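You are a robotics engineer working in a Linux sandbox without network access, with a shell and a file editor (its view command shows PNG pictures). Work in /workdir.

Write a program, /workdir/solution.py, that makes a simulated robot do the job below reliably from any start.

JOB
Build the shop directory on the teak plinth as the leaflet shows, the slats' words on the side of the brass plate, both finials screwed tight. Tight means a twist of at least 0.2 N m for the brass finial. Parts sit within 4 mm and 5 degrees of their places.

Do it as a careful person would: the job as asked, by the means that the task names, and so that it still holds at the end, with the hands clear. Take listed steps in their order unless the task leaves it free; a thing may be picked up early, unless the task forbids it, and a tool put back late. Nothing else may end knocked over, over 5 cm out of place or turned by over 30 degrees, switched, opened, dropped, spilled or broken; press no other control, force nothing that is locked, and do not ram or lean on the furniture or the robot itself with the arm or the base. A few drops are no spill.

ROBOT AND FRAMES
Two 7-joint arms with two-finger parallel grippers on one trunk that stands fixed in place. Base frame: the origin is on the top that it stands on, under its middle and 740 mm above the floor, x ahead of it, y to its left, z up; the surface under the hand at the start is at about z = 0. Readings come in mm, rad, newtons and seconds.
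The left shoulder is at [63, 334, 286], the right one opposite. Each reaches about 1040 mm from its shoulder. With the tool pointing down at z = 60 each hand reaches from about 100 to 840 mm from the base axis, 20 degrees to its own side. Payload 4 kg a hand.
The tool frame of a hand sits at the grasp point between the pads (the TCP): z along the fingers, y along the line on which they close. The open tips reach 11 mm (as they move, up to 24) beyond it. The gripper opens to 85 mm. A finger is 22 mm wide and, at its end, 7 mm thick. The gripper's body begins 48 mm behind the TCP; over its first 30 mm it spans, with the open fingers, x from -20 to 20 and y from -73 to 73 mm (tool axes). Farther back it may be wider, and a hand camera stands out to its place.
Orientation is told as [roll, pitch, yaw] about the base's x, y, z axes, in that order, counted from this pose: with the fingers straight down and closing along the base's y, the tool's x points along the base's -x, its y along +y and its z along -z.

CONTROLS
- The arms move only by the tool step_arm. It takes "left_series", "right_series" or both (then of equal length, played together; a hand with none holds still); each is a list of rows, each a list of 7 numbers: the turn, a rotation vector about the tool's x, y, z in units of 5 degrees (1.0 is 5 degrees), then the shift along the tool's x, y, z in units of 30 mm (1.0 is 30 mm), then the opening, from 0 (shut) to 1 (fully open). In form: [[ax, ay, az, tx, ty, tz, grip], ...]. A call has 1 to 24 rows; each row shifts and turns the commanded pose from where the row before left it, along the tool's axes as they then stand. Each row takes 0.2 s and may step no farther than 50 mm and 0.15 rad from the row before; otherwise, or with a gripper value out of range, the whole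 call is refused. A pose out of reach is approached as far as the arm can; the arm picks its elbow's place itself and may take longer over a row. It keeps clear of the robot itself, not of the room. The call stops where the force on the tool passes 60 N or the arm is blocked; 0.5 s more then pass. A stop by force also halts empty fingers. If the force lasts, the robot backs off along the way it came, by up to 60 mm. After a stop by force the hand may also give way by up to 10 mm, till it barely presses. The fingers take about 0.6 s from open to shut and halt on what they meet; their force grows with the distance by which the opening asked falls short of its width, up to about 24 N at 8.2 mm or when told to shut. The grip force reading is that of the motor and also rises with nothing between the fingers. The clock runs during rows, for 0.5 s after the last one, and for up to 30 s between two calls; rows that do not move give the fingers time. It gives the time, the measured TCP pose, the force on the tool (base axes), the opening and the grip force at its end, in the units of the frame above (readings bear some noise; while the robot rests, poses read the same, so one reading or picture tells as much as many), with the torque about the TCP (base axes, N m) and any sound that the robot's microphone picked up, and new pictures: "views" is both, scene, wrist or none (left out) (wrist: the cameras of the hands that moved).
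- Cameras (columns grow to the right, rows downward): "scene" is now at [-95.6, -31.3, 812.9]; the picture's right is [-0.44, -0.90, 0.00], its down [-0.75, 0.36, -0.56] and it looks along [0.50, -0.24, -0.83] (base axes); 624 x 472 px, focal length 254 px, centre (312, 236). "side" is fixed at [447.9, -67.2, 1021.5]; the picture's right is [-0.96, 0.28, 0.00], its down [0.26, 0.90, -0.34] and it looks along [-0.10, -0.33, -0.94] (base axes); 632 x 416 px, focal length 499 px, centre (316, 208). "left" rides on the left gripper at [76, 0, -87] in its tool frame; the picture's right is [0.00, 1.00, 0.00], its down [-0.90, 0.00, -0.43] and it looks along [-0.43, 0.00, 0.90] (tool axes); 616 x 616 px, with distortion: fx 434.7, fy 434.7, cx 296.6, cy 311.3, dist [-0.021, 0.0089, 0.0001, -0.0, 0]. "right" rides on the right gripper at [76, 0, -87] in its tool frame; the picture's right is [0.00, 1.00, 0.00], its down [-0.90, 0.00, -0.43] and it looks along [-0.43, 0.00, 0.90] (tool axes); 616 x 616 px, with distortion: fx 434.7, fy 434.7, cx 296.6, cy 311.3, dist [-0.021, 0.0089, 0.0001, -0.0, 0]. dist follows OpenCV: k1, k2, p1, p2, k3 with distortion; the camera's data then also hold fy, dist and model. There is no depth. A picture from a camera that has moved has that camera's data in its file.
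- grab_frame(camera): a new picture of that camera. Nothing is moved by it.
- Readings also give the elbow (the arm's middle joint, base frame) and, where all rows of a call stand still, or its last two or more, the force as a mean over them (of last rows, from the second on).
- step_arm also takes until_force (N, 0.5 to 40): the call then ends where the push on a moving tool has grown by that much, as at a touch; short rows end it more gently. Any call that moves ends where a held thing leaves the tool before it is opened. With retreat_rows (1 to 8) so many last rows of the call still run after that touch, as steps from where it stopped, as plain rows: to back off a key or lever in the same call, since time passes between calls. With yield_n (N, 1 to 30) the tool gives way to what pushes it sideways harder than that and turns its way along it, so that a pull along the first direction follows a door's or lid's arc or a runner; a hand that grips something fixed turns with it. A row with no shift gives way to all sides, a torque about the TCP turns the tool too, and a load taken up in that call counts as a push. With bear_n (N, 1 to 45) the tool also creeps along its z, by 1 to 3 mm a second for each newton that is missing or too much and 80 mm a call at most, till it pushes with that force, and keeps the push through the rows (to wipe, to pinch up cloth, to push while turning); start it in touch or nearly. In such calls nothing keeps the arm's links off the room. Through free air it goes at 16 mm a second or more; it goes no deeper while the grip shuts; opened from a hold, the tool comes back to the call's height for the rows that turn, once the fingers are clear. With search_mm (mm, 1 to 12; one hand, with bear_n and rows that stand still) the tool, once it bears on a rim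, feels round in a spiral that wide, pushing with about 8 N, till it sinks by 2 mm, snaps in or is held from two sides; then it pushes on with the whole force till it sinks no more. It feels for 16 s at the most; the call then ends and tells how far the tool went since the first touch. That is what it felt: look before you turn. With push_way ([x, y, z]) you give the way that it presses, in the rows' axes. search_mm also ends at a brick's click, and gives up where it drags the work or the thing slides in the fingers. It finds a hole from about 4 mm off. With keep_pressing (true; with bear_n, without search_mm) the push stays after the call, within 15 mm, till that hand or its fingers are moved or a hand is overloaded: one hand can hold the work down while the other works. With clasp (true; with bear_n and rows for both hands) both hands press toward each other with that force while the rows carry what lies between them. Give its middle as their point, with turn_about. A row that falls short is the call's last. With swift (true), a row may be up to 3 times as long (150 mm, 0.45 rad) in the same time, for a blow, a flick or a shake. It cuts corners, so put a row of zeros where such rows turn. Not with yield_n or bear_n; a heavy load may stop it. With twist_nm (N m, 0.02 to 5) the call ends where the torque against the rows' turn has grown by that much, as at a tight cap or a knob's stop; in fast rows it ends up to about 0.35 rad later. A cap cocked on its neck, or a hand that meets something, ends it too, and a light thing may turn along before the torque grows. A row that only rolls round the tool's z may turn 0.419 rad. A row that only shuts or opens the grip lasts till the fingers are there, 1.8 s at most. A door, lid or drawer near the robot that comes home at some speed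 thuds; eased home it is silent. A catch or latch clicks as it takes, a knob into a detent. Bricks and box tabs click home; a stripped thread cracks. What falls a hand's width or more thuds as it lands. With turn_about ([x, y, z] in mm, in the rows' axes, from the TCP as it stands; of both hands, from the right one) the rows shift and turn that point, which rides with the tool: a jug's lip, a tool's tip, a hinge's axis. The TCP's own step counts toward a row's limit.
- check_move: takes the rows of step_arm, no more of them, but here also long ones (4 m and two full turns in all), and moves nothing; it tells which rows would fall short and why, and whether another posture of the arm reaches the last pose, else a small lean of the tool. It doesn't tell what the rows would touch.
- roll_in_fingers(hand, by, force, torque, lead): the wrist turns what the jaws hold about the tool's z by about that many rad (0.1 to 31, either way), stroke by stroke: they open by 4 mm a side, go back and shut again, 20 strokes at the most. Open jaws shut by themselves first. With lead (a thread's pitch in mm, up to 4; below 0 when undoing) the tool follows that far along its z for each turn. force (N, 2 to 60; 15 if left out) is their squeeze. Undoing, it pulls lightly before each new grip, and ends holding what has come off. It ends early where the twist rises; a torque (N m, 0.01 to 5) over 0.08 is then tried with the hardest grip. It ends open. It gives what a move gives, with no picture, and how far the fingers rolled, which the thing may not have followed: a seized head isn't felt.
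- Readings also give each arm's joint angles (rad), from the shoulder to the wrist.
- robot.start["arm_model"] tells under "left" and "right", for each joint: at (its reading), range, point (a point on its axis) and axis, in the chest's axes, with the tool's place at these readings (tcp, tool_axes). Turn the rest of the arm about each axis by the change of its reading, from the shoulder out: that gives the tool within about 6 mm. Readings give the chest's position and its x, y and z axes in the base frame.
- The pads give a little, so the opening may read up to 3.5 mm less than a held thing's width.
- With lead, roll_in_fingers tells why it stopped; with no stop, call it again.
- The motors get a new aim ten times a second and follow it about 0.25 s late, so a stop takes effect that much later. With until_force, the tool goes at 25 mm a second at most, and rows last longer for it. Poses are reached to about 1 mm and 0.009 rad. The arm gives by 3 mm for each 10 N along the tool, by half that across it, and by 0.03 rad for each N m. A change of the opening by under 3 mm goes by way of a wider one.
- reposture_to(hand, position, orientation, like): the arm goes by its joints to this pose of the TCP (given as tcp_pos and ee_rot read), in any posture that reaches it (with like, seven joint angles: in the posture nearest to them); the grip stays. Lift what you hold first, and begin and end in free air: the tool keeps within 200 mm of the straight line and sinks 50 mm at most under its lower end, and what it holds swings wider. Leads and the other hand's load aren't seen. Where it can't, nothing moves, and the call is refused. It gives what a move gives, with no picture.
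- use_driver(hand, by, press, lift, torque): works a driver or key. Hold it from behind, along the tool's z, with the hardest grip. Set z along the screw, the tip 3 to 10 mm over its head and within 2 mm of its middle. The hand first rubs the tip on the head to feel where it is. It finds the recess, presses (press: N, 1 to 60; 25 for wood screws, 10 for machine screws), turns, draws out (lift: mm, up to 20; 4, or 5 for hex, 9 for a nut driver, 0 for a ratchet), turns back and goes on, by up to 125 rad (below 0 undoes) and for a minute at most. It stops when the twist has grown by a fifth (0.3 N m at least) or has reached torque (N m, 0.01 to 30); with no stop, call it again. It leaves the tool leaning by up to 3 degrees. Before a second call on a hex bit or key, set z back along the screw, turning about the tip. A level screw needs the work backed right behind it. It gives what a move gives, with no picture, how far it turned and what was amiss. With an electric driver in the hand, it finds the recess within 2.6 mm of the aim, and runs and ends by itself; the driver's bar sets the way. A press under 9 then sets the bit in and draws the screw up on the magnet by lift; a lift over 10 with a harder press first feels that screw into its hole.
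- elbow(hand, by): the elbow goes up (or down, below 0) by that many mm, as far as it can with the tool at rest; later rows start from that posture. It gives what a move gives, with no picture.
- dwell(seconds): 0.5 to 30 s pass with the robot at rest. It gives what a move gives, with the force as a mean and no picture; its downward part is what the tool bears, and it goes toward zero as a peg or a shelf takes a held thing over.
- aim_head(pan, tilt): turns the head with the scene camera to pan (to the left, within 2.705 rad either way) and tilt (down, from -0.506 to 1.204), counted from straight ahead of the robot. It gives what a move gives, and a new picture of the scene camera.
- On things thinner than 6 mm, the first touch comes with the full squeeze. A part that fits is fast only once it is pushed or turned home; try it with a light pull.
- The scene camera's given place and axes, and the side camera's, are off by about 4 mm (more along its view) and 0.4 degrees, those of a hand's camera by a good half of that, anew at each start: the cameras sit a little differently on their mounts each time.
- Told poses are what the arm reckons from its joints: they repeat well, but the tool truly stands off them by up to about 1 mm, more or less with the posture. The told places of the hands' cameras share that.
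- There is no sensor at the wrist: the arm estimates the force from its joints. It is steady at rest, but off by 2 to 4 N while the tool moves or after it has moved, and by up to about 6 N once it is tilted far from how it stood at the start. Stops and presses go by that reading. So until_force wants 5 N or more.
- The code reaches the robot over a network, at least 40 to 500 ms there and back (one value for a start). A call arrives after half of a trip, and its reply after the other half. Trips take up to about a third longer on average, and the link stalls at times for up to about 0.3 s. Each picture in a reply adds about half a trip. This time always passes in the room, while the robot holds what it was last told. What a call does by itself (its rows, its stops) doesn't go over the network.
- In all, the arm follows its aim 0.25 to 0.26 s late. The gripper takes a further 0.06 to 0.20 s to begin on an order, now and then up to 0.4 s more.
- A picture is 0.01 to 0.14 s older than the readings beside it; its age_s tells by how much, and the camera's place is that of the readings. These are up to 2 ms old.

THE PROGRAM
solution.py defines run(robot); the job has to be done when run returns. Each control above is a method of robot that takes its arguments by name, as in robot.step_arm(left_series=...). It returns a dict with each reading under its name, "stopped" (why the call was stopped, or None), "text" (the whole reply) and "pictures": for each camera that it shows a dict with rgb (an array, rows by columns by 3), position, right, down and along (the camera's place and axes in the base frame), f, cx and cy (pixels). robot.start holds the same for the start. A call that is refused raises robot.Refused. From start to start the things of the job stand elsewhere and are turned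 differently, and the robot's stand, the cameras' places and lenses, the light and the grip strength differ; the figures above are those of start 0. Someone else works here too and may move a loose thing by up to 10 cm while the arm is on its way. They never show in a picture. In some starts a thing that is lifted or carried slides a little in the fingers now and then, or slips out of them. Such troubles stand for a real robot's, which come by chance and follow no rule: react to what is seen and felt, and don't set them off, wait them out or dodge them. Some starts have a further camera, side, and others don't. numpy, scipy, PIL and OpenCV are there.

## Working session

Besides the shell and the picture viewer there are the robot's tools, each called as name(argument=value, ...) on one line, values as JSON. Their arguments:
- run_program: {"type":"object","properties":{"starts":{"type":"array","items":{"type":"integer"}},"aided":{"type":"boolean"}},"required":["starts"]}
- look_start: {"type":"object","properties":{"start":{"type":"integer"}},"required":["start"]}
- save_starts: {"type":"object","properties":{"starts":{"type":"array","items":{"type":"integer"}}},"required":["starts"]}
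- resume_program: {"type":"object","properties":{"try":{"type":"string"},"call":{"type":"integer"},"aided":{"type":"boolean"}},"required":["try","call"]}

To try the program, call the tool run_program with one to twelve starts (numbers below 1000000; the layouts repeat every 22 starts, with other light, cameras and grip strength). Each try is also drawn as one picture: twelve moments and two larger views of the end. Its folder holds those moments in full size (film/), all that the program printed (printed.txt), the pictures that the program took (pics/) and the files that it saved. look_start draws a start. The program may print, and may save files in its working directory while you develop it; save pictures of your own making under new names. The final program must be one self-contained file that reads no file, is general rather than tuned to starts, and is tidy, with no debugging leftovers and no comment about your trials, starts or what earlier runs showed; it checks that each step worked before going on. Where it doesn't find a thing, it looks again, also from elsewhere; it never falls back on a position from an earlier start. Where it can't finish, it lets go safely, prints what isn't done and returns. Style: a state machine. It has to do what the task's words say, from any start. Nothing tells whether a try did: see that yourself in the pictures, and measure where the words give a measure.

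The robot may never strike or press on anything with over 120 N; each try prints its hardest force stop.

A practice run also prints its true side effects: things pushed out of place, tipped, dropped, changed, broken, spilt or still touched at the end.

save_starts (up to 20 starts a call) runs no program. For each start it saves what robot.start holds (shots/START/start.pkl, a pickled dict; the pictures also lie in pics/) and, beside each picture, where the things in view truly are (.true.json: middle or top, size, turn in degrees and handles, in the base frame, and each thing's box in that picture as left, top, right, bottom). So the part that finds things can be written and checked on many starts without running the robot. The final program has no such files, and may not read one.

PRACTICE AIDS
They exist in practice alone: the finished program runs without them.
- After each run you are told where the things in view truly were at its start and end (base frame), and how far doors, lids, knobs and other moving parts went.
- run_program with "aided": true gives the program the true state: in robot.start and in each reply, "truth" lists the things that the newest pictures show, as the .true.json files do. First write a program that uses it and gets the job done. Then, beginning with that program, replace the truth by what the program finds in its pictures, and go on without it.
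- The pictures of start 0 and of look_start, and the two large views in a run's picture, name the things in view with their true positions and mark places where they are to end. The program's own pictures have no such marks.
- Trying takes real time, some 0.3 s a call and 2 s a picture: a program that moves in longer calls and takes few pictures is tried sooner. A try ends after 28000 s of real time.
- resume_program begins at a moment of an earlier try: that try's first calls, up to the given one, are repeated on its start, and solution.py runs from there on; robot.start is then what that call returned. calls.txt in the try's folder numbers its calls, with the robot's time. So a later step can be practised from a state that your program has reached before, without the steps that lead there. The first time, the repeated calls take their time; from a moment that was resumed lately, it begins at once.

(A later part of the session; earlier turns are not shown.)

```bash
cd /workdir; cat src/h_work.py
```

```text
# ---------------------------------------------------------------- looking and handling

PARKS = {"left": (-50, 150, 470), "right": (-45, 430, 380)}
SURVEY_BEARINGS = {"left": (-65,), "right": (60, 22, -16, -55, -95)}
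TABLE_MIDDLE, TABLE_RADIUS = vec(280, -330, 0), 680.0
APPROACH, LIFT, LEEWAY, RUN_UP = 60.0, 40.0, 40.0, 24.0
MOST_LEAN, MOST_TRIES = math.radians(55), 2
LOWEST_TOOL, WORK_OPENING = 112.0, 46.0


def viewpoint(point, side, slant, distance):
    """The tool's pose that shows a point from a side; with a negative slant the hand is on the point's side of it."""
    tool = tool_down((0, 0, 0), side + math.pi * (slant < 0), CAMERA_TILT - slant - 0.1)
    eye = point + distance * (math.sin(abs(slant)) * direction(side) + math.cos(slant) * UP)
    return tool.shifted(eye - tool @ CAMERA_MOUNT.p)


def approach_opening(part, grasp, pose):
    return part.width(grasp) + (18 if pose.tilt < 0.05 else 26)


def loose_grasps(part, relief):
    """All grasps across the part as it lies that leave the hand room, each with a cost and the part's pose."""
    long = np.eye(3)[part.size.argmax()]
    offsets = (0, -20, 20, -42, 42, -56, 56, -66, 66) if part.size.max() > 100 else (0,)
    for pose, axis, sign in itertools.product(part.guises(part.pose), np.flatnonzero(part.size < 50), (1, -1)):
        across, down = sign * np.eye(3)[axis], -pose.R[2]
        if abs(across @ down) > 0.75:
            continue
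        for lean, offset, depth in itertools.product((0, -0.35, 0.35, -0.66, 0.66, -0.91, 0.91), offsets, (10, 4, 0)):
            along = turn(across * lean) @ unit(down - across * (across @ down))
            grasp = Pose(long * offset, np.column_stack([np.cross(across, along), across, along]))
            grasp = grasp.backed(tip_reach(part.width(grasp)) - depth)
            rise = max(0.0, 0.8 - relief.hand_gap(pose @ grasp, part.width(grasp))) / (along @ down)
            grasp = grasp.backed(rise)
            x, _, z = (grasp.inverse() @ part.bulk).T
            bitten = tip_reach(part.width(grasp)) - z[np.abs(x) < 18].min(initial=100)
            fouls = (z < -44) & (np.abs(x) < 26) | (z < -76) & (x > -57) & (x < 104)
            if (rise < 9 and bitten > 3.5 and not fouls.any() and (pose @ grasp).lean < MOST_LEAN
                    and relief.hand_gap(pose @ grasp, approach_opening(part, grasp, pose)) > 0.3
                    and relief.hand_gap((pose @ grasp).backed(APPROACH), FULL_OPENING) > 0):
                yield abs(offset) + 60 * abs(lean) + 3 * (10 - depth + rise), pose, grasp


class Workplace:
    """The two arms at the table, and what they know of it."""

    def __init__(self, robot):
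        self.robot = robot
        self.left, self.right = self.arms = Arm(robot, "left"), Arm(robot, "right")
        self.plinth = Plinth()
        self.rack, self.holder = Thing("slat rack", RACK_SIZE, "pine"), Thing("post holder", HOLDER_SIZE, "pine")
        self.posts = [Post("first post", -1), Post("second post", 1)]
        self.slats = [Slat(colour) for colour in SLAT_ORDER]
        self.rail = Rail()
        self.finials = [Finial("first finial", -1), Finial("second finial", 1)]
        self.parts = [*self.posts, *self.slats, self.rail, *self.finials]
        self.room = Room([self.plinth, self.rack, self.holder, *self.parts])
        for arm in self.arms:
            parked = self.parking(self.other(arm))
            hand = parked @ box([0, 50], [0], range(0, -310, -40))
            arm.neighbours = np.vstack([TRUNK, self.other(arm).forearm(parked), hand])

    def other(self, arm):
        return self.left if arm is self.right else self.right

    # Travelling

    def station(self, arm, degrees, radius, z, lean=0.0):
        bearing = math.radians(degrees)
        return tool_down(at_height(arm.shoulder + radius * direction(bearing), z), bearing, lean)

    def parking(self, arm):
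        return self.station(arm, *PARKS[arm.side])

    def straighten(self, arm):
        arm.straighten(not arm.load and self.room.relief().gap(arm.pose @ hand_points(round(arm.opening)), 12.5) > 15)

    def go(self, arm, goal):
        """Takes a hand to a pose, over all that stands in the way. Returns whether there was such a way.

        The left arm, whose elbow is near the wall, travels by its joints.
        """
        self.straighten(arm)
        relief = self.room.relief(without=[arm.load])
        plain = arm.plain(arm.aim) and arm.plain(goal) and abs(arm.joints[[2, 4]]).max() < 1.3
        if (arm is self.left or not plain) and arm.hop(goal, relief):
            return True
        for rank in range(3):
            routes = arm.routes(goal, relief)
            if rank < len(routes) and arm.cruise(routes[rank]):
                self.straighten(arm)
                return True
        return False

    def draw_back(self, arm):
        inward = unit(at_height(arm.shoulder - arm.aim.p, 0))
        any(self.go(arm, arm.aim.shifted(80 * turn(UP * yaw) @ inward + UP * rise))
            for rise in (80, 0) for yaw in (0, 1, -1, math.pi))

    def start_afresh(self, arm):
        """Takes a hand to its parking place, if it can by the joints."""
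        if not arm.hop(self.parking(arm), self.room.relief(without=[arm.load])):
            self.go(arm, self.parking(arm))

    def travel(self, arm, goal):
        """Takes a hand to a pose, if need be by a detour."""
        for remedy in (self.draw_back, self.start_afresh):
            if self.go(arm, goal):
                return
            remedy(arm)
        if not self.go(arm, goal):
            raise Trouble(f"the {arm.side} arm finds no way to {np.round(goal.p)}")

    def park(self, arm):
        if norm(arm.pose.p - self.parking(arm).p) > 20:
            self.travel(arm, self.parking(arm))

    def make_way_for(self, arm):
        self.park(self.other(arm))

    def nearer_arms(self, point):
        tool = tool_down(at_height(point, max(point[2], 40)), heading(point - self.right.shoulder))
        return [self.right, self.left] if self.right.reaches(tool, 1) or point[1] < -290 else [self.left, self.right]

    # Looking

    def survey(self):
        """Views of the whole table from high up."""
        views = []
        for arm in self.arms:
            pictures = []
            if arm.mount is not None:
                self.make_way_for(arm)
            arm.set_opening(FULL_OPENING)
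            for degrees in SURVEY_BEARINGS[arm.side]:
                if self.go(arm, self.station(arm, degrees, 340, 450, 0.6)):
                    pictures.append(arm.picture())
            if arm.mount is None:
                arm.calibrate(pictures)
            views += [arm.look(picture) for picture in pictures]
            self.park(arm)
        for view in views:
            self.room.absorb(view)
        self.room.outline_table()
        return views

    def look_at(self, thing, point, side, slant, distance, suits):
        """A view of a point from as nearly the given side, slant and distance as can be had, or None.

        suits tells whether a line from the point to the camera will do.
        """
        relief, sights, hand = self.room.relief(), self.room.relief(without=[thing]), hand_points(85)
        arms, refusals = self.nearer_arms(point), 0
        options = itertools.product((0, 1), np.arange(-9, 9) * 0.35, (slant, slant - 0.2, -min(slant, 0.5)),
                                    (1, 1.25, 1.6))
        for index, aside, tip, scale in sorted(options, key=lambda o: (
                3 * o[0] + abs(o[1]) + 0.5 * (o[2] != slant) + 0.3 * (o[2] < 0) + 1.5 * o[3])):
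            arm, tool = arms[index], viewpoint(point, side + aside, tip, scale * distance)
            eye = tool @ CAMERA_MOUNT.p
            if (suits(eye - point) and arm.reaches(tool, 0.5) and arm.leeway(tool) > LEEWAY and refusals < 12
                    and relief.gap(tool @ hand, 17.5) > 20 and sights.in_sight(point, eye)):
                self.make_way_for(arm)
                arm.set_opening(FULL_OPENING)
                if self.go(arm, tool):
                    view = arm.look()
                    self.room.absorb(view)
                    for part in self.parts:
                        if part.fitted and thing is self.plinth:
                            view.hide(part.pose @ corners(part.size + 4))
                    return view
                refusals += 1
        return None

    def close_views(self, thing, pose, aside):
        """Up to two views of a thing, from well apart as seen along its length, turned aside from the usual ones."""
        point, views = thing.focus(pose), []
        along = at_height(pose.R[:, thing.size.argmax()], 0) * (thing.size.max() > 100)
        across = np.eye(3) - np.outer(along, along)

        def suits(sight):
            return all(angle_between(across @ sight, across @ (view.camera.p - point)) > 0.45 for view in views)

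        for side, slant, distance in thing.viewing(pose, heading(point - self.nearer_arms(point)[0].shoulder)):
            views += filter(None, [self.look_at(thing, point, side + aside, slant, distance, suits)])
        return views

    def best_fit(self, views, thing, guess):
        """The merit and the pose of the best fit at a guess or, failing that, around it."""
        fits = [thing.refine(views, guess)]
        if fits[0][0] < thing.sure or norm(fits[0][1].p - guess.p) > 12:
            fits += [thing.refine(views, seed) for seed in candidates(views, thing, guess.p, 170, self.room)[:4]]
        return max((fit for fit in fits if not self.room.taken(thing, fit[1])), key=lambda fit: fit[0],
                   default=(0.0, guess))

    def sight(self, thing, guess):
        """Looks closely for a thing near a guess. Returns the views that showed it, or None."""
        for aside in (0, 0.5, -0.5):
            views = self.close_views(thing, guess, aside)
            merit, pose = self.best_fit(views, thing, guess) if views else (0.0, guess)
            as_viewed = norm(thing.focus(pose) - thing.focus(guess)) < 50 and abs(pose.top[2]) == abs(guess.top[2])
            if merit > thing.sure and as_viewed:
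                thing.adopt(pose)
                self.room.explain(thing)
                return views
            if merit < 0.6 * thing.sure:
                break
            guess = pose
        return None

    def locate(self, thing, *guesses):
        """Finds a thing where it is expected, or else anywhere on the table. Returns the views that showed it."""
        def surveyed():
            yield from candidates(self.survey(), thing, TABLE_MIDDLE, TABLE_RADIUS, self.room)[:4]

        for guess in itertools.chain(filter(None, [*guesses, thing.pose]), surveyed()):
            views = self.sight(thing, guess)
            if views:
                return views
        raise Trouble(f"the {thing.name} is nowhere to be seen")

    def store_of(self, part):
        return {Post: self.holder, Slat: self.rack}.get(type(part))

    def take_stock(self, but=None):
        """Surveys the table and notes roughly where each loose thing is."""
        views = self.survey()
        things = [self.rack, self.holder, *(part for part in self.parts if not part.fitted and part is not but)]
        for thing in things:
            thing.pose = None
        for thing in things if self.plinth.pose else [self.plinth, *things]:
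            store = self.store_of(thing)
            area = (store.pose.p, store.size.max() / 2) if store and store.pose else (TABLE_MIDDLE, TABLE_RADIUS)
            for pose in (candidates(views, thing, *area, self.room, thing.rests[:1])
                         or candidates(views, thing, TABLE_MIDDLE, TABLE_RADIUS, self.room))[:1]:
                thing.adopt(pose, self.plinth.pose)
                self.room.explain(thing)
        self.centre_holder()
        self.room.outline_leaflet()

    def centre_holder(self):
        """The posts in their holder show better where it is than its own faint colour does."""
        ends = [post.pose.p for post in self.posts if post.pose and post.pose.top[2] and not post.handled]
        if len(ends) == 2 and abs(norm(ends[0] - ends[1]) - HOLDER_PITCH) < 8:
            self.holder.adopt(self.holder.resting(np.mean(ends, 0), heading(ends[0] - ends[1]), UPRIGHT))
            self.room.explain(self.holder)

    # Planning

    def fitting_end(self, grasp, home):
        """The tool's pose at which the part is let go: a slat drops the last of the way down its grooves."""
        end = self.plinth.pose @ home @ grasp
        return Pose(at_height(end.p, max(end.p[2], LOWEST_TOOL)), end.R)

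    def fitting_grasps(self, part, pose, relief, spare):
        """The grasps with which the right hand could take the part from a pose to its home, the best first."""
        arm, plans = self.right, []
        for rank, grasp in enumerate(part.grasps if pose.R[2, 2] > 0.985 else []):
            tool = pose @ grasp
            if (part.tries(tool) < MOST_TRIES
                    and all(arm.reaches(way, spare) and arm.leeway(way) > spare * LEEWAY
                            for way in (tool, tool.backed(APPROACH), tool.shifted(UP * LIFT)))
                    and relief.hand_gap(tool, approach_opening(part, grasp, pose)) > 0.3
                    and relief.hand_gap(tool.backed(APPROACH), FULL_OPENING) > 0):
                ends = [(home, self.fitting_end(grasp, home)) for home in part.homes()]
                rolls = [(abs(arm.roll(end) - part.best_roll), home) for home, end in ends if arm.reaches(end)]
                for roll, home in sorted(rolls, key=lambda entry: entry[0])[:1]:
                    cost = part.grasp_cost(rank) + part.tries(tool) + 0.2 * (roll + abs(arm.roll(tool)))
                    plans.append((cost, grasp, home))
        return [(grasp, home) for _, grasp, home in sorted(plans, key=lambda plan: plan[0])]

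    def plan_fitting(self, part):
        """A grasp and a home pose for fitting the part straight from where it is, or None."""
        self.make_way_for(self.right)
        self.right.set_opening(WORK_OPENING)
        for grasp, home in self.fitting_grasps(part, part.pose, self.room.relief(without=[part]), 0)[:6]:
            tool, end = part.pose @ grasp, self.fitting_end(grasp, home)
            if self.right.allows_tour([tool.backed(APPROACH), tool, tool.shifted(UP * LIFT)],
                                      [Pose(at_height(end.p, max(end.p[2] + 40, 260)), end.R), end]):
                return grasp, home
        return None

    def resting_places(self, arm, part, grasp, ups, relief, start):
        """Where an arm could set down a part that it has by a grasp, with one of the ups pointing up.

        The places with ample room to spare come first.
        """
        attitudes = [turn_onto(up, UP) for up in ups if Pose(R=turn_onto(up, UP) @ grasp.R).lean < MOST_LEAN]
        spots = sorted(self.room.open_spots(relief), key=lambda spot: (
            0.3 * norm(spot[0] - start) + 0.2 * norm(spot[0] - self.plinth.pose.p) - 2 * min(spot[1], 110)))
        for spare, (spot, _), attitude in itertools.product((1, 0.5), spots, attitudes):
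            margin = 25 * spare
            lowest = (part.resting(spot, 0, attitude) @ grasp @ hand_points(round(part.width(grasp))))[:, 2].min()
            poses = [part.resting(spot, k * math.pi / 8, attitude, max(0.0, 1 - lowest)) for k in range(16)]
            poses = [pose for pose in poses if relief.gap(pose @ part.bulk, margin) > -1]
            for pose in sorted(poses, key=lambda pose: abs(arm.roll(pose @ grasp))):
                tool = pose @ grasp
                if (all(arm.reaches(way, spare) and arm.leeway(way) > spare * LEEWAY
                        and relief.gap(way @ hand_points(opening), margin) > -1
                        for way, opening in ((tool, 50), (tool.backed(APPROACH), 85)))
                        and (pose.R[2, 2] < 0.99 or self.fitting_grasps(part, pose, relief, spare))):
                    yield pose
                    break

    def picks(self, part, relief):
        """The ways in which either arm could pick the part up, the easiest first."""
        options = [(cost + 12 * abs(arm.roll(pose @ grasp)) + 80 * rank + 40 * part.tries(pose @ grasp)
                    + 2 * max(0, 60 - arm.leeway(pose @ grasp)), arm, pose, grasp)
                   for cost, pose, grasp in loose_grasps(part, relief) if part.tries(pose @ grasp) < MOST_TRIES
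                   for rank, arm in enumerate(self.nearer_arms(pose.p))
                   if arm.reaches(pose @ grasp) and arm.reaches((pose @ grasp).backed(APPROACH))]
        return [option[1:] for option in sorted(options, key=lambda option: option[0])]

    @staticmethod
    def setting_down(tool):
        return [tool.shifted(UP * LIFT), tool, tool.backed(APPROACH)]

    def can_pick(self, arm, tool, *then):
        self.make_way_for(arm)
        return arm.allows_tour([tool.backed(APPROACH), tool, tool.shifted(UP * LIFT)], *then)

    # Handling

    def pick(self, arm, part, grasp):
        """Takes a last look from above the part, takes hold of it and lifts it. Until then it counts as a miss."""
        part.misses.append(part.pose @ grasp)
        self.make_way_for(arm)
        arm.set_opening(FULL_OPENING)
        self.travel(arm, (part.pose @ grasp).backed(APPROACH))
        view = arm.look()
        pose = part.polish([view], part.pose) if part.pose.tilt < 0.05 else part.pose
        in_view = cover(view, part, pose)[0][0].sum() > 200
        if norm(pose.p - part.pose.p) > 6 or in_view and likeness([view], part, pose) < 0.12:
            raise Trouble(f"the {part.name} is no longer where it was")
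        part.pose = pose
        arm.set_opening(approach_opening(part, grasp, pose))
        arm.move((pose @ grasp).backed(30))
        if arm.push(pose @ grasp, force=14, stride=5) > 3:
            raise Trouble(f"the fingers met something on their way to the {part.name}")
        arm.close_on(part, grasp)
        part.handled, part.misses = True, []
        self.room.vacate(part)
        arm.move(arm.aim.shifted(UP * LIFT), stride=10)

    def put_down(self, arm, pose):
        part, tool = arm.load, arm.carrying(pose)
        self.travel(arm, tool.shifted(UP * 20))
        arm.push(tool.shifted(-UP), force=12)
        arm.let_go()
        arm.move(arm.aim.backed(APPROACH), stride=12)
        part.pose = part.resting(pose.p, 0, Pose(R=pose.R).levelled().R)

    def set_aside(self, arm):
        """Puts down what an arm holds: upright if it can, else as it is held, and at worst right where it is."""
        part, grasp = arm.load, arm.held.inverse()
        relief = self.room.relief(without=[part])
        for up in (UP, part.pose.top):
            for pose in itertools.islice(self.resting_places(arm, part, grasp, [up], relief, arm.pose.p), 8):
                if arm.allows_tour(self.setting_down(pose @ grasp)):
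                    return self.put_down(arm, pose)
        arm.push(Pose(at_height(arm.aim.p, 20), arm.aim.R), force=8)
        arm.let_go()
        arm.move(arm.aim.backed(APPROACH), stride=12)

    def relay(self, part, ups):
        """Moves a part with one hand so that one of the ups points up. Returns whether there was a way."""
        relief, start, refusals = self.room.relief(without=[part]), part.pose, 0
        for arm, pose, grasp in self.picks(part, relief):
            places = (place for place in self.resting_places(arm, part, grasp, ups, relief, start.p)
                      if norm(place.p - start.p) > 60 or place.R[2] @ start.R[2] < 0.99)
            for place in itertools.islice(places, 4):
                if refusals > 40 or not self.can_pick(arm, pose @ grasp):
                    refusals += 1
                    break
                if self.can_pick(arm, pose @ grasp, self.setting_down(place @ grasp)):
                    part.pose = pose
                    self.pick(arm, part, grasp)
                    self.put_down(arm, place)
                    return True
                refusals += 1
        return False

    def shoves(self, part):
        """The ways to push a long part along its length until an end can be grasped: finger pose and shift."""
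        start, relief = part.pose, self.room.relief(without=[part])
        channel = self.room.relief(without=[part, self.rack])
        along = unit(at_height(start.R[:, part.size.argmax()], 0))
        floor = RACK_FLOOR if self.rack.pose and self.rack.contains(start.p) else 0.0
        for distance, way in itertools.product((40, 80), (along, -along)):
            extent, shift = part.bulk @ start.R.T @ way, (distance + RUN_UP - 11) * way
            ahead = start.p + np.outer(extent.max() + np.linspace(10, distance + 10, 9), way)
            moved = copy.copy(part)
            moved.pose = start.shifted(distance * way)
            if not (self.room.could_rest(channel, ahead, 0).all() and channel.gap(ahead, 5) > 0
                    and self.picks(moved, relief)):
                continue
            for aside, side, lean in itertools.product((0, 2.5, -2.5), (0, math.pi), (0, 0.4)):
                tip = start.p + (extent.min() - RUN_UP) * way + aside * np.cross(UP, way)
                tool = tool_down(tip, heading(way) + side, -lean * math.cos(side)).backed(tip_reach(0))
                tool = tool.shifted(UP * (max(start.p[2] - 4, floor + 2.5) - (tool @ hand_points(0))[:, 2].min()))
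                if (min(relief.hand_gap(tool.backed(back), 0) for back in (0, APPROACH)) > 0.3
                        and all(channel.hand_gap(tool.shifted(t * shift), 0) > 0.3 for t in np.linspace(0, 1, 12))):
                    yield tool, shift

    def nudge(self, part):
        """Pushes a part that lies hemmed in to where it can be grasped. Returns whether there was a way."""
        options = [(arm, tool, shift) for tool, shift in self.shoves(part) for arm in self.arms
                   if arm.reaches(tool) and arm.reaches(tool.shifted(shift))]
        options.sort(key=lambda option: norm(option[2]) - min(LEEWAY, option[0].leeway(option[1])))
        for arm, tool, shift in options[:12]:
            self.make_way_for(arm)
            end = tool.shifted(shift)
            if arm.allows_tour([tool.backed(APPROACH), tool, end, end.backed(APPROACH)]):
                arm.set_opening(0)
                self.travel(arm, tool.backed(APPROACH))
                arm.move(tool, stride=5, until_force=12)
                short = arm.push(end, force=8)
                part.pose = part.pose.shifted((norm(shift) - short - RUN_UP + 11) * unit(shift))
                loose = arm.aim.shifted(-5 * unit(shift))
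                arm.move(loose, loose.backed(APPROACH), stride=10)
                return True
        return False

    def meetings(self, giver, taker, gives, takes, slat, relief):
        """Poses in the air at which both arms could hold a slat, their hands forming a V."""
        attitude = turn_onto(-unit(gives.R[:, 2] + takes.R[:, 2]), UP)
        options = []
        for place, yaw in itertools.product(box(range(160, 460, 40), range(-260, 60, 40), (230, 290, 350)), range(24)):
            pose = Pose(place, turn(UP * yaw * math.pi / 12) @ attitude)
            hands = (giver, pose @ gives), (taker, pose @ takes)
            apart = unit(giver.wrist(pose @ gives) - taker.wrist(pose @ takes)) @ unit(giver.shoulder - taker.shoulder)
            if apart > 0.5 and relief.gap(pose @ slat.bulk, 25) > 30 and all(
                    arm.reaches(way, 1) and arm.plain(way) and relief.gap(way @ hand_points(50), 25) > 20
                    for arm, tool in hands for way in (tool, tool.backed(APPROACH))):
                rolls = max(abs(arm.roll(tool)) for arm, tool in hands)
                options.append((rolls - 2 * apart + place[2] / 200 + norm(place - slat.pose.p) / 400, pose))
        return [pose for _, pose in sorted(options, key=lambda option: option[0])]

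    def hand_over(self, slat):
        """Stands up a slat that lies on a face, by passing it from hand to hand. Returns whether there was a way."""
        relief = self.room.relief(without=[slat])
        picks = [(arm, grasp) for arm, _, grasp in self.picks(slat, relief)
                 if abs(grasp.R[2, 1]) > 0.9 and abs(grasp.R[1, 2]) > 0.9 and grasp.p[0] * grasp.R[0, 0] > 30]
        for arm in self.arms:
            self.park(arm)
        for giver, gives in picks[:12]:
            taker = self.other(giver)
            takes = tool_down((-46 * np.sign(gives.p[0]), 0, 23), math.pi * (gives.p[0] > 0))
            if not self.can_pick(giver, slat.pose @ gives):
                continue
            for meeting in self.meetings(giver, taker, gives, takes, slat, relief)[:30:3]:
                if (self.can_pick(giver, slat.pose @ gives, [meeting @ gives, (meeting @ gives).backed(APPROACH)])
                        and taker.allows_tour([(meeting @ takes).backed(APPROACH), meeting @ takes])):
                    self.pick(giver, slat, gives)
                    self.travel(giver, meeting @ gives)
                    taker.set_opening(WORK_OPENING)
                    self.travel(taker, (meeting @ takes).backed(APPROACH))
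                    taker.move(meeting @ takes, stride=8, until_force=14)
                    taker.close_on(slat, takes)
                    giver.let_go()
                    giver.move(giver.aim.backed(APPROACH), stride=12)
                    taker.follow([], 1)
                    self.park(giver)
                    self.set_aside(taker)
                    return True
        return False
```

```bash
cd /workdir; cat src/e_parts.py
```

```text
# ---------------------------------------------------------------- the parts
# A part's frame has its origin in the middle of its body, with z up and x along its length when it is in place.
# The brass plate and the words face -y. A post's groove faces +x.

SLAT_ORDER = ("blue", "yellow", "green", "white", "red", "black")
PLINTH_SIZE = vec(250, 110, 39)
POST_SIZE = vec(22, 22, 188)
SLAT_SIZE = vec(150, 6, 26)
RAIL_SIZE = vec(200, 28, 14)
FINIAL_SIZE = vec(26.8, 26.8, 24)
RACK_SIZE, RACK_FLOOR = vec(250, 110, 17), 8.0
HOLDER_SIZE, HOLDER_PITCH = vec(150, 70, 32), 80.0
SOCKET_X, SOCKET_WIDTH, SOCKET_DEPTH = 79.0, 22.7, 30.6
GROOVE_FLOOR, GROOVE_MOUTH = 3.6, 10.0
STUD_X, STUD_LENGTH, TENON = -3.0, 23.0, 30.0
HOLE_X, HOLE_RADIUS = 82.0, 3.6
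DECK = PLINTH_SIZE[2] / 2
FRAME_TOP = DECK + POST_SIZE[2] - SOCKET_DEPTH

UPRIGHT = np.eye(3)
ON_FACE = turn([-math.pi / 2, 0, 0])
ON_END = turn([0, math.pi / 2, 0])
UPSIDE_DOWN = turn([math.pi, 0, 0])
HALF_TURN = turn([0, 0, math.pi])


def corners(size):
    return box(*[(-side / 2, side / 2) for side in size])


def rim(size, z, x=0.0, trim=0.0, face=UP):
    """The four edges of a level rectangle, shortened by trim at the corners."""
    a, b = size[0] / 2, size[1] / 2
    return ([((x - a + trim, s * b, z), (x + a - trim, s * b, z), face, (0, s, 0)) for s in (-1, 1)]
            + [((x + s * a, trim - b, z), (x + s * a, b - trim, z), face, (s, 0, 0)) for s in (-1, 1)])


def face_rim(size, normal, trim=0.0):
    """The four edges of one face of a box."""
    R = np.round(turn_onto(UP, normal))
    turned = np.abs(R.T) @ size
    return [[R @ np.array(item, float) for item in edge] for edge in rim(turned, turned[2] / 2, trim=trim)]


def uprights(size):
    return [(corner, corner * [1, 1, -1], np.sign(corner) * [1, 0, 0], np.sign(corner) * [0, 1, 0])
            for corner in corners(size)[::2]]


def circle(radius, z, x=0.0, count=12):
    return np.array([vec(x, 0, z) + radius * direction(2 * math.pi * k / count) for k in range(count)])


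def ring(radius, z, x=0.0, face=UP, count=12):
    points = circle(radius, z, x, count)
    return [(a, b, face, unit((a + b) / 2 - vec(x, 0, z))) for a, b in zip(points, np.roll(points, 1, 0))]


def post_top():
    half, mouth = POST_SIZE[0] / 2, GROOVE_MOUTH / 2
    outline = [(half, -mouth), (half, -half), (-half, -half), (-half, half), (half, half), (half, mouth),
               (GROOVE_FLOOR, mouth), (GROOVE_FLOOR, -mouth), (half, -mouth)]
    return [((*a, POST_SIZE[2] / 2), (*b, POST_SIZE[2] / 2), UP) for a, b in zip(outline, outline[1:])]


SOCKET_EDGES = [Edges(rim([SOCKET_WIDTH] * 2, DECK, x, trim=1), 4, dark=-1) for x in (-SOCKET_X, SOCKET_X)]
PLINTH_EDGES = Edges(rim(PLINTH_SIZE, DECK, trim=7), 12) + SOCKET_EDGES[0] + SOCKET_EDGES[1]
POST_TOP_EDGES = Edges(post_top(), 3)
POST_FOOT_EDGES = Edges(rim(POST_SIZE, -POST_SIZE[2] / 2, trim=1, face=-UP), 3, dark=1)
TENON_EDGES = Edges(rim(POST_SIZE, TENON - POST_SIZE[2] / 2, trim=1, face=-UP), 3)
HOLE_EDGES = Edges([edge for x in (-HOLE_X, HOLE_X) for edge in ring(HOLE_RADIUS, RAIL_SIZE[2] / 2, x)])


def steady_score(views, edges, pose, reach=1):
    """How well most of the views bear out the edges."""
    return float(np.median([edge_score([view], edges, pose, reach) for view in views]))


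def mean_colour(views, colour, points):
    values, shown = np.concatenate([view.read(colour, points) for view in views], 1)
    return float((values * shown).sum() / max(shown.sum(), 1))


class Thing:
    """A box-like thing on the table: what it looks like, and where it is believed to be."""

    rests = [(UPRIGHT, 0)]
    twins = [UPRIGHT, HALF_TURN]
    glossy = False
    sure = 0.68

    def __init__(self, name, size, colour):
        """rests lists the ways it can lie, as attitude and floor; twins the turns that leave its looks alike."""
        self.name, self.size, self.colour = name, size, colour
        self.bulk = box(*[np.linspace(-side / 2, side / 2, 2 + int(side / 12)) for side in size])
        self.pose = None

    def contains(self, point):
        return bool(np.all(np.abs(self.pose.inverse() @ point) < self.size / 2 + 3))

    def half_height(self, R):
        return float(-(self.bulk @ R[2]).min())

    def resting(self, place, yaw, attitude, floor=0.0):
        return Pose(at_height(place, floor + self.half_height(attitude)), turn(UP * yaw) @ attitude)

    def bodies(self, pose):
        """The convex bodies that it is made of, as their corners in the room."""
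        return [pose @ corners(self.size)]

    def lit(self, pose):
        """The bodies or faces that are sure to show its colour. The sides of a glossy thing mirror the table."""
        if not self.glossy:
            return self.bodies(pose)
        points = corners(self.size)
        return [pose @ points[points[:, axis] * pose.R[2, axis] > 0] for axis in np.flatnonzero(abs(pose.R[2]) > 0.55)]

    def patch(self, attitude):
        """Length and width of the coloured patch that it makes from above, and its height over the middle."""
        length, width, _ = np.abs(attitude) @ self.size
        return length, max(width, 7), self.half_height(attitude) * (1 if self.glossy else 0.5)

    def focus(self, pose):
        """The point to look at."""
        return np.vstack(self.lit(pose)).mean(0)

    def viewing(self, pose, bearing):
        """The side, slant and distance of two views that tell its pose."""
        extent = np.ptp(self.lit(pose)[0], axis=0).max()
        middle, apart = (heading(pose.R[:, self.size.argmax()]), math.pi / 2) if extent > 60 else (bearing, 0.95)
        return [(middle + sign * apart, 0.45, 140 + 0.7 * extent) for sign in (-1, 1)]

    def edges(self, pose):
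        return Edges(face_rim(self.size, pose.top, trim=0.1 * self.size.min()), 7)

    def freedoms(self, pose, lift=0.0, lean=0.0):
        """How far to shift and turn it about its own axes for like effect; lift and lean weigh the unlevel ones."""
        vertical = pose.top != 0
        levers = np.maximum(np.roll(self.size, 1), np.roll(self.size, 2))
        return np.r_[np.where(vertical, lift, 1.0), np.where(vertical, 1.0, lean) * 2 / levers]

    def moves(self, pose, lift=0.0, lean=0.0):
        steps = 4 * self.freedoms(pose, lift, lean)
        return (np.kron(np.eye(2), pose.R.T) * steps[:, None])[steps > 0]

    def merit(self, views, pose):
        """How well the pictures bear out its edges and colour at a pose, from 0 to 1; above sure it is seen."""
        if pose.p[2] < self.half_height(pose.R) - 3:
            return 0.0
        return 0.7 * edge_score(views, self.edges(pose), pose) + 0.3 * likeness(views, self, pose)

    def by_colour(self, views, pose, lift=0.0, lean=0.0):
        return climb(functools.partial(evidence, views, self), pose, self.moves(pose, lift, lean))

    def fits(self, views, guess):
        """Poses near a guess that the pictures suggest, the plainest first."""
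        level = guess.levelled()
        yield self.polish(views, level)
        yield self.grounded(views, self.polish(views, level, 1))
        yield self.polish(views, self.by_colour(views, level))
        level = self.by_colour(views, level, 1)
        yield self.grounded(views, self.polish(views, level, 1))
        for start in (guess, level):
            yield self.polish(views, self.by_colour(views, start, 1, 1), 1, 1)

    def refine(self, views, guess):
        """The merit and the pose of the best fit near a guess."""
        best = -1.0, guess
        for pose in self.fits(views, guess):
            if self.merit(views, pose) > best[0] + 0.03:
                best = self.merit(views, pose), pose
            if best[0] > 0.87 and best[1].top[2]:
                break
        return best

    def grounded(self, views, pose):
        """Set down on the table, or on another known floor, if it is nearly there."""
        underside = max(0.0, pose.p[2] - self.half_height(pose.R))
        floor = min([0] + [floor for _, floor in self.rests], key=lambda floor: abs(floor - underside))
        if abs(floor - underside) > 3.5:
            return pose
        return self.polish(views, Pose(at_height(pose.p, floor + self.half_height(pose.R)), pose.R))

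    def polish(self, views, pose, lift=0.0, lean=0.0):
        """A pose that is nearly right, drawn onto the edges in the pictures."""
        return fit_edges(views, self.edges(pose), pose, 2 * self.freedoms(pose, lift, lean), (8, 5, 3, 2, 2))[0]

    def adopt(self, pose, hint=None):
        """Believes in that one of the poses which look alike that is nearest to the last."""
        hint = hint or self.pose or pose
        self.pose = min((Pose(pose.p, pose.R @ twin) for twin in self.twins), key=hint.angle_to)


class Plinth(Thing):
    sure = 0.5

    def __init__(self):
        super().__init__("plinth", PLINTH_SIZE, "teak")

    def edges(self, pose):
        return PLINTH_EDGES

    def fits(self, views, guess):
        yield self.polish(views, guess)
        yield self.polish(views, self.by_colour(views, guess))

    def viewing(self, pose, bearing):
        return [(pose.yaw + side, 0.5, 330) for side in (-math.pi / 2, math.pi / 2)]

    def plate_share(self, views, side):
        """How much brass the middle of a long side shows, beyond what its ends do."""
        middle, ends = (self.pose @ box(xs, [side * PLINTH_SIZE[1] / 2], range(-6, 7, 2))
                        for xs in (range(-48, 49, 2), [*range(-110, -70, 2), *range(70, 110, 2)]))
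        return max(mean_colour(views, colour, middle) - mean_colour(views, colour, ends)
                   for colour in ("brass", "yellow"))


class Stud(Thing):
    """What stands out of the top rail of a post's stud."""

    def __init__(self):
        super().__init__("stud", vec(6, 6, STUD_LENGTH - RAIL_SIZE[2]), "grey")

    def bodies(self, pose):
        return [pose @ np.vstack([circle(3, sign * self.size[2] / 2) for sign in (-1, 1)])]

    def find(self, views, guess):
        """Its pose within a few millimetres of a guess, or None."""
        merit = functools.partial(evidence, views, self)
        pose = max((guess.shifted(miss) for miss in hexagons(2, 3)), key=merit)
        pose = climb(merit, pose, np.eye(6)[:2])
        return pose if likeness(views, self, pose) > 0.25 else None


class Part(Thing):
    """A thing to be fitted: its home in the plinth's frame, and the grasps in its own frame that fit it."""

    halfway_ups = []
    best_roll = 0.0
    play = vec(3.5, 3.5, 3.5)
    give, sag = (2.0, 0.03), 0.0

    def __init__(self, name, size, colour, home):
        super().__init__(name, size, colour)
        self.home = home
        self.handled = self.fitted = False
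        self.misses = []

    def homes(self):
        return [self.home]

    def sits(self, pose):
        """Whether a pose in the plinth's frame is its home, as far as pictures can tell."""
        return any(np.all(abs(pose.p - home.p) < self.play) and pose.angle_to(home) < 0.07 for home in self.homes())

    def guises(self, pose):
        """Poses that are as good as this one."""
        return [pose]

    def grasp_cost(self, rank):
        return 0.0

    def width(self, grasp):
        return float(self.size[np.abs(grasp.R[:, 1]).argmax()])

    def tries(self, tool):
        """How often a hand has failed to take it from about this pose."""
        return sum(norm(miss.p - tool.p) < 8 and abs((miss.R * tool.R).sum(0)[1:]).min() > 0.98
                   for miss in self.misses)

    def fit_in_hand(self, views, held, reaches):
        """Its pose in the tool's frame, and how well that fits. give tells how readily it sinks and swings."""
        across, (sink, swing) = np.abs(held.R[1]) > 0.9, self.give
        shifts = np.where(across, 0.3, np.where(np.abs(held.R[2]) > 0.7, sink, 2.0))
        return fit_edges(views, self.held_edges, held, np.r_[shifts, np.where(across, swing, 0.004)], reaches)

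    def refit_in_hand(self, views, held, slips, least):
        """The same where it may have slipped far, by one of the slides and swings; such a fit must be above least."""
        pose, share = self.fit_in_hand(views, held, (10, 6, 3, 2, 2))
        if share > 0.8:
            return pose, share
        trials = [held.turned([0, swing, 0], UP * 17).shifted(slide) for slide, swing in slips]
        trials.sort(key=lambda trial: 0.3 * held.angle_to(trial) - steady_score(views, self.held_edges, trial, 2))
        fits = (self.fit_in_hand(views, trial, (4, 3, 2, 2)) for trial in trials[:8])
        return max([(pose, share), *(fit for fit in fits if fit[1] > least)],
                   key=lambda fit: fit[1] - 0.3 * held.angle_to(fit[0]) - 0.01 * norm(fit[0].p - held.p))


class Post(Part):
    sure = 0.73
    glossy = True
    rests = [(UPRIGHT, 6), (ON_END, 0), (ON_END, 30)]
    twins = [UPRIGHT]
    grasps = [tool_down((0, 0, 74), side * math.pi / 2, lean)
              for sides in ((-1, 1), (0, 2)) for lean in (0, 0.13, 0.26) for side in sides]
    held_edges = POST_TOP_EDGES + Edges(uprights(POST_SIZE), 12) + POST_FOOT_EDGES + TENON_EDGES

    def __init__(self, name, side):
        home = Pose((side * SOCKET_X, 0, FRAME_TOP - POST_SIZE[2] / 2), HALF_TURN if side > 0 else UPRIGHT)
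        super().__init__(name, POST_SIZE, "white", home)
        self.bulk = np.vstack([self.bulk, circle(3, POST_SIZE[2] / 2 + STUD_LENGTH, STUD_X, 4)])

    def grasp_cost(self, rank):
        return rank // 2

    def half_height(self, R):
        return float(np.abs(R[2]) @ self.size) / 2

    def edges(self, pose):
        return POST_TOP_EDGES if pose.top[2] else super().edges(pose)

    def fits(self, views, guess):
        if not guess.top[2]:
            for pose in super().fits(views, guess):
                yield max((pose @ Pose(R=flip) for flip in (UPRIGHT, UPSIDE_DOWN)),
                          key=functools.partial(self.stud_shows, views))
            return
        for start in (guess, self.by_colour(views, guess), self.by_colour(views, guess, 1)):
            spins = (self.polish(views, start @ Pose.upright((0, 0, 0), k * math.pi / 6), 1) for k in range(12))
            yield max(spins, key=functools.partial(self.groove_shows, views))

    @staticmethod
    def slid(view, held):
        """Its pose in the tool's frame, moved along it to where its head shows."""
        slides = [held.shifted(slide * held.R[:, 2]) for slide in np.arange(-42, 10, 0.5)]
        return max(slides, key=lambda pose: edge_score([view], POST_TOP_EDGES, pose))

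    def in_hand(self, views, held):
        """Its foot is the edge that stays while the background changes."""
        held = self.slid(views[0], held)
        swings = [held.turned([0, swing, 0], held @ (UP * 88)) for swing in np.arange(-0.1, 0.1, 0.002)]
        held = max(swings, key=lambda pose: (steady_score(views, POST_FOOT_EDGES, pose)
                                             + 0.3 * steady_score(views, TENON_EDGES, pose)))
        return self.fit_in_hand(views, held, (2, 2, 2))

    def stud_shows(self, views, pose):
        stud = pose @ box(range(-5, 6), range(-5, 6), POST_SIZE[2] / 2 + np.arange(8, 20, 2))
        return mean_colour(views, "grey", stud) - mean_colour(views, "bare", stud)

    def groove_shows(self, views, pose):
        notch = pose @ box(np.arange(5.5, 10), np.arange(-3, 4), [POST_SIZE[2] / 2])
        return edge_score(views, POST_TOP_EDGES, pose) - 0.3 * mean_colour(views, "white", notch)


class Slat(Part):
    glossy = True
    play = vec(9, 3, 3.5)
    give, sag = (1.0, 0.02), 20.0
    rests = [(UPRIGHT, RACK_FLOOR), (UPRIGHT, 39), (ON_FACE, 0), (ON_FACE, 34)]
    twins = [UPRIGHT, HALF_TURN, UPSIDE_DOWN, HALF_TURN @ UPSIDE_DOWN]
    grasps = [tool_down((36, 0, 23), 0), tool_down((-36, 0, 23), math.pi)]
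    halfway_ups = [turn([-0.42, 0, 0]) @ -UP]
    held_edges = Edges(face_rim(SLAT_SIZE, UP), 3) + Edges(uprights(SLAT_SIZE), 4) + Edges(
        [((x, -3, -13), (x, 3, -13), (x / 75, 0, 0)) for x in (-75, 75)], 3)

    def __init__(self, colour):
        home = Pose((0, 0, DECK + SLAT_SIZE[2] * (SLAT_ORDER.index(colour) + 0.5)))
        super().__init__(colour + " slat", SLAT_SIZE, colour, home)
        self.sure = 0.68 if colour in ("white", "black") else 0.55
        self.read = False

    def viewing(self, pose, bearing):
        if not pose.top[2]:
            return super().viewing(pose, bearing)
        return [(heading(pose.R[:, 1] if self.in_rack(pose) else -pose.R[:, 1]), 0.8, 230), (bearing, 0.2, 220)]

    def in_hand(self, views, held):
        """Where it does not show near its place, it has swung down and hangs by its end."""
        slips = [*itertools.product(box([0], [0], np.arange(-1.5, 15, 1.5)), np.arange(-0.06, 0.6, 0.02)),
                 *itertools.product(box(np.arange(-9, 9.1, 1.5), [0], [0]), np.arange(0, 0.1, 0.02))]
        pose, share = self.refit_in_hand(views, held, slips, 0.8)
        return (pose, share) if share > 0.55 else (held.turned([0, 1.45, 0], UP * 17).shifted(UP * 20), 1.0)

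    @staticmethod
    def in_rack(pose):
        return pose.top[2] > 0 and 17 < pose.p[2] < 25

    @staticmethod
    def legible(sight, normal):
        """Whether a face with this normal is seen large enough along a line of sight."""
        return sight @ normal / norm(sight) ** 2 > 0.0018

    def strokes(self, view, pose):
        """The steps in tone along the left and the right end of the face toward -y, or None for a poor view."""
        x, z = np.meshgrid(np.arange(-62, 62.1, 0.25), np.arange(-2.5 if self.in_rack(pose) else -5, 5.1, 0.25))
        pixels = view.project(pose @ np.stack([x, np.full_like(x, -SLAT_SIZE[1] / 2), z], -1))
        if not self.legible(view.camera.p - pose.p, -pose.R[:, 1]) or view.sample(view.free, pixels).mean() < 0.99:
            return None
        tone = cv2.GaussianBlur(view.sample(view.tone, pixels).mean(2), (0, 0), 1.6)
        steps = tone[:, 4:] - tone[:, :-4]
        return np.array([steps[:, :192], steps[:, -192:]])

    def read_words(self, views):
        """Turns the believed pose so that the words are on its front, the straight-stemmed capitals at the left.

        A blank back is all that needs to be seen while it stands in the rack as it was packed.
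        """
        for view in views:
            from_front = (self.pose.inverse() @ view.camera.p)[1] < 0
            pose = self.pose @ Pose(R=UPRIGHT if from_front else HALF_TURN)
            steps = self.strokes(view, pose)
            if steps is None:
                continue
            if np.percentile(abs(steps), 92) > 0.09:
                left, right = (steps.mean(1) ** 2).mean(1) / (steps ** 2).mean((1, 2))
                self.pose, self.read = pose @ Pose(R=UPRIGHT if left > right else HALF_TURN @ UPSIDE_DOWN), True
                return
            self.read = not from_front and (self.read or self.in_rack(pose) and not self.handled)
            self.pose = pose @ Pose(R=HALF_TURN)


class Rail(Part):
    sure = 0.6
    rests = [(UPRIGHT, 0), (ON_FACE, 0), (UPRIGHT, 39)]
    twins = [UPRIGHT]
    grasps = [tool_down((0, 0, 19), side) for side in (0, math.pi)]
    halfway_ups = [vec(0, y, z) for y in (-0.79, 0.79) for z in (-0.61, 0.61)]
    held_edges = Edges(face_rim(RAIL_SIZE, UP, trim=4), 8) + HOLE_EDGES

    def __init__(self):
        super().__init__("top rail", RAIL_SIZE, "teak", Pose((0, 0, FRAME_TOP + RAIL_SIZE[2] / 2)))

    def homes(self):
        return [self.home, Pose(self.home.p, HALF_TURN)]

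    def edges(self, pose):
        return self.held_edges if pose.top[2] > 0 else super().edges(pose)

    def in_hand(self, views, held):
        """Only its holes tell how far along it the fingers are."""
        slips = itertools.product(box([0], [0], np.arange(-3, 15, 1.5)), np.arange(-0.6, 0.6, 0.02))
        held = self.refit_in_hand(views, held, slips, 0)[0]
        slides = [held.shifted(slide * held.R[:, 0]) for slide in np.arange(-10, 10.1, 0.25)]
        return self.fit_in_hand(views, max(slides, key=lambda pose: edge_score(views, HOLE_EDGES, pose)), (2, 2, 2))

    def adopt(self, pose, hint=None):
        self.pose = Pose(pose.p, pose.R @ UPSIDE_DOWN) if pose.R[2, 2] < 0 else pose


class Finial(Part):
    HEAD = np.vstack([circle(13.4, -5.5), circle(13.4, 7), circle(7, 10.8), [[0, 0, 12]]])
    NECK = np.vstack([circle(8, -12), circle(8, -5.5)])
    HEAD_EDGES = Edges(ring(13.3, 7, count=24) + ring(13.3, -5.5, face=-UP, count=24))
    NECK_EDGES = Edges(ring(8, -12, face=-UP, count=16) + [edge[:3] for edge in ring(3.5, -12, face=-UP)])
    SPINS = [turn(UP * k * math.pi / 6) for k in range(12)]

    sure = 0.62
    best_roll = 1.8
    rests = [(UPRIGHT, 0), (UPRIGHT, 39)]
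    twins = [UPRIGHT]
    grasps = [tool_down((0, 0, 14.5), k * math.pi / 6) for k in range(12)]
    halfway_ups = [sign * axis for axis in np.eye(3)[:2] for sign in (-1, 1)]

    def __init__(self, name, side):
        home = Pose((side * HOLE_X, 0, FRAME_TOP + RAIL_SIZE[2] + FINIAL_SIZE[2] / 2))
        super().__init__(name, FINIAL_SIZE, "brass", home)
        self.bulk = np.vstack([self.HEAD, self.NECK])
        self.tight = False

    def sits(self, pose):
        return self.tight and norm(pose.p - self.home.p) < 4

    def homes(self):
        return [Pose(self.home.p, spin) for spin in self.SPINS]

    def guises(self, pose):
        return [Pose(pose.p, pose.R @ spin) for spin in self.SPINS[:3]] if pose.top[2] else [pose]

    def bodies(self, pose):
        return [pose @ self.HEAD, pose @ self.NECK]

    def patch(self, attitude):
        return 22, 22, 0

    def merit(self, views, pose):
        return 0.3 * edge_score(views, self.HEAD_EDGES, pose) + 0.7 * likeness(views, self, pose)

    def polish(self, views, pose, lift=0.0, lean=0.0):
        return self.by_colour(views, pose, lift, lean)

    def fits(self, views, guess):
        """Its outline tells whether it lies on its side, and the bore in its neck whether it is upside down."""
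        middle = self.by_colour(views, Pose(guess.p), 1).p
        attitudes = [UPRIGHT] + [spin @ ON_END for spin in self.SPINS[::2] if self.handled]
        pose = max((self.by_colour(views, Pose(middle, attitude), 1) for attitude in attitudes),
                   key=functools.partial(evidence, views, self))
        if pose.top[2] and self.handled:
            flipped = Pose(pose.p, UPSIDE_DOWN)
            flipped = fit_edges(views, self.HEAD_EDGES + self.NECK_EDGES, flipped, (1, 1, 1, 0, 0, 0))[0]
            pose = flipped if edge_score(views, self.NECK_EDGES, flipped) > 0.68 else pose
        yield self.grounded(views, pose)
```

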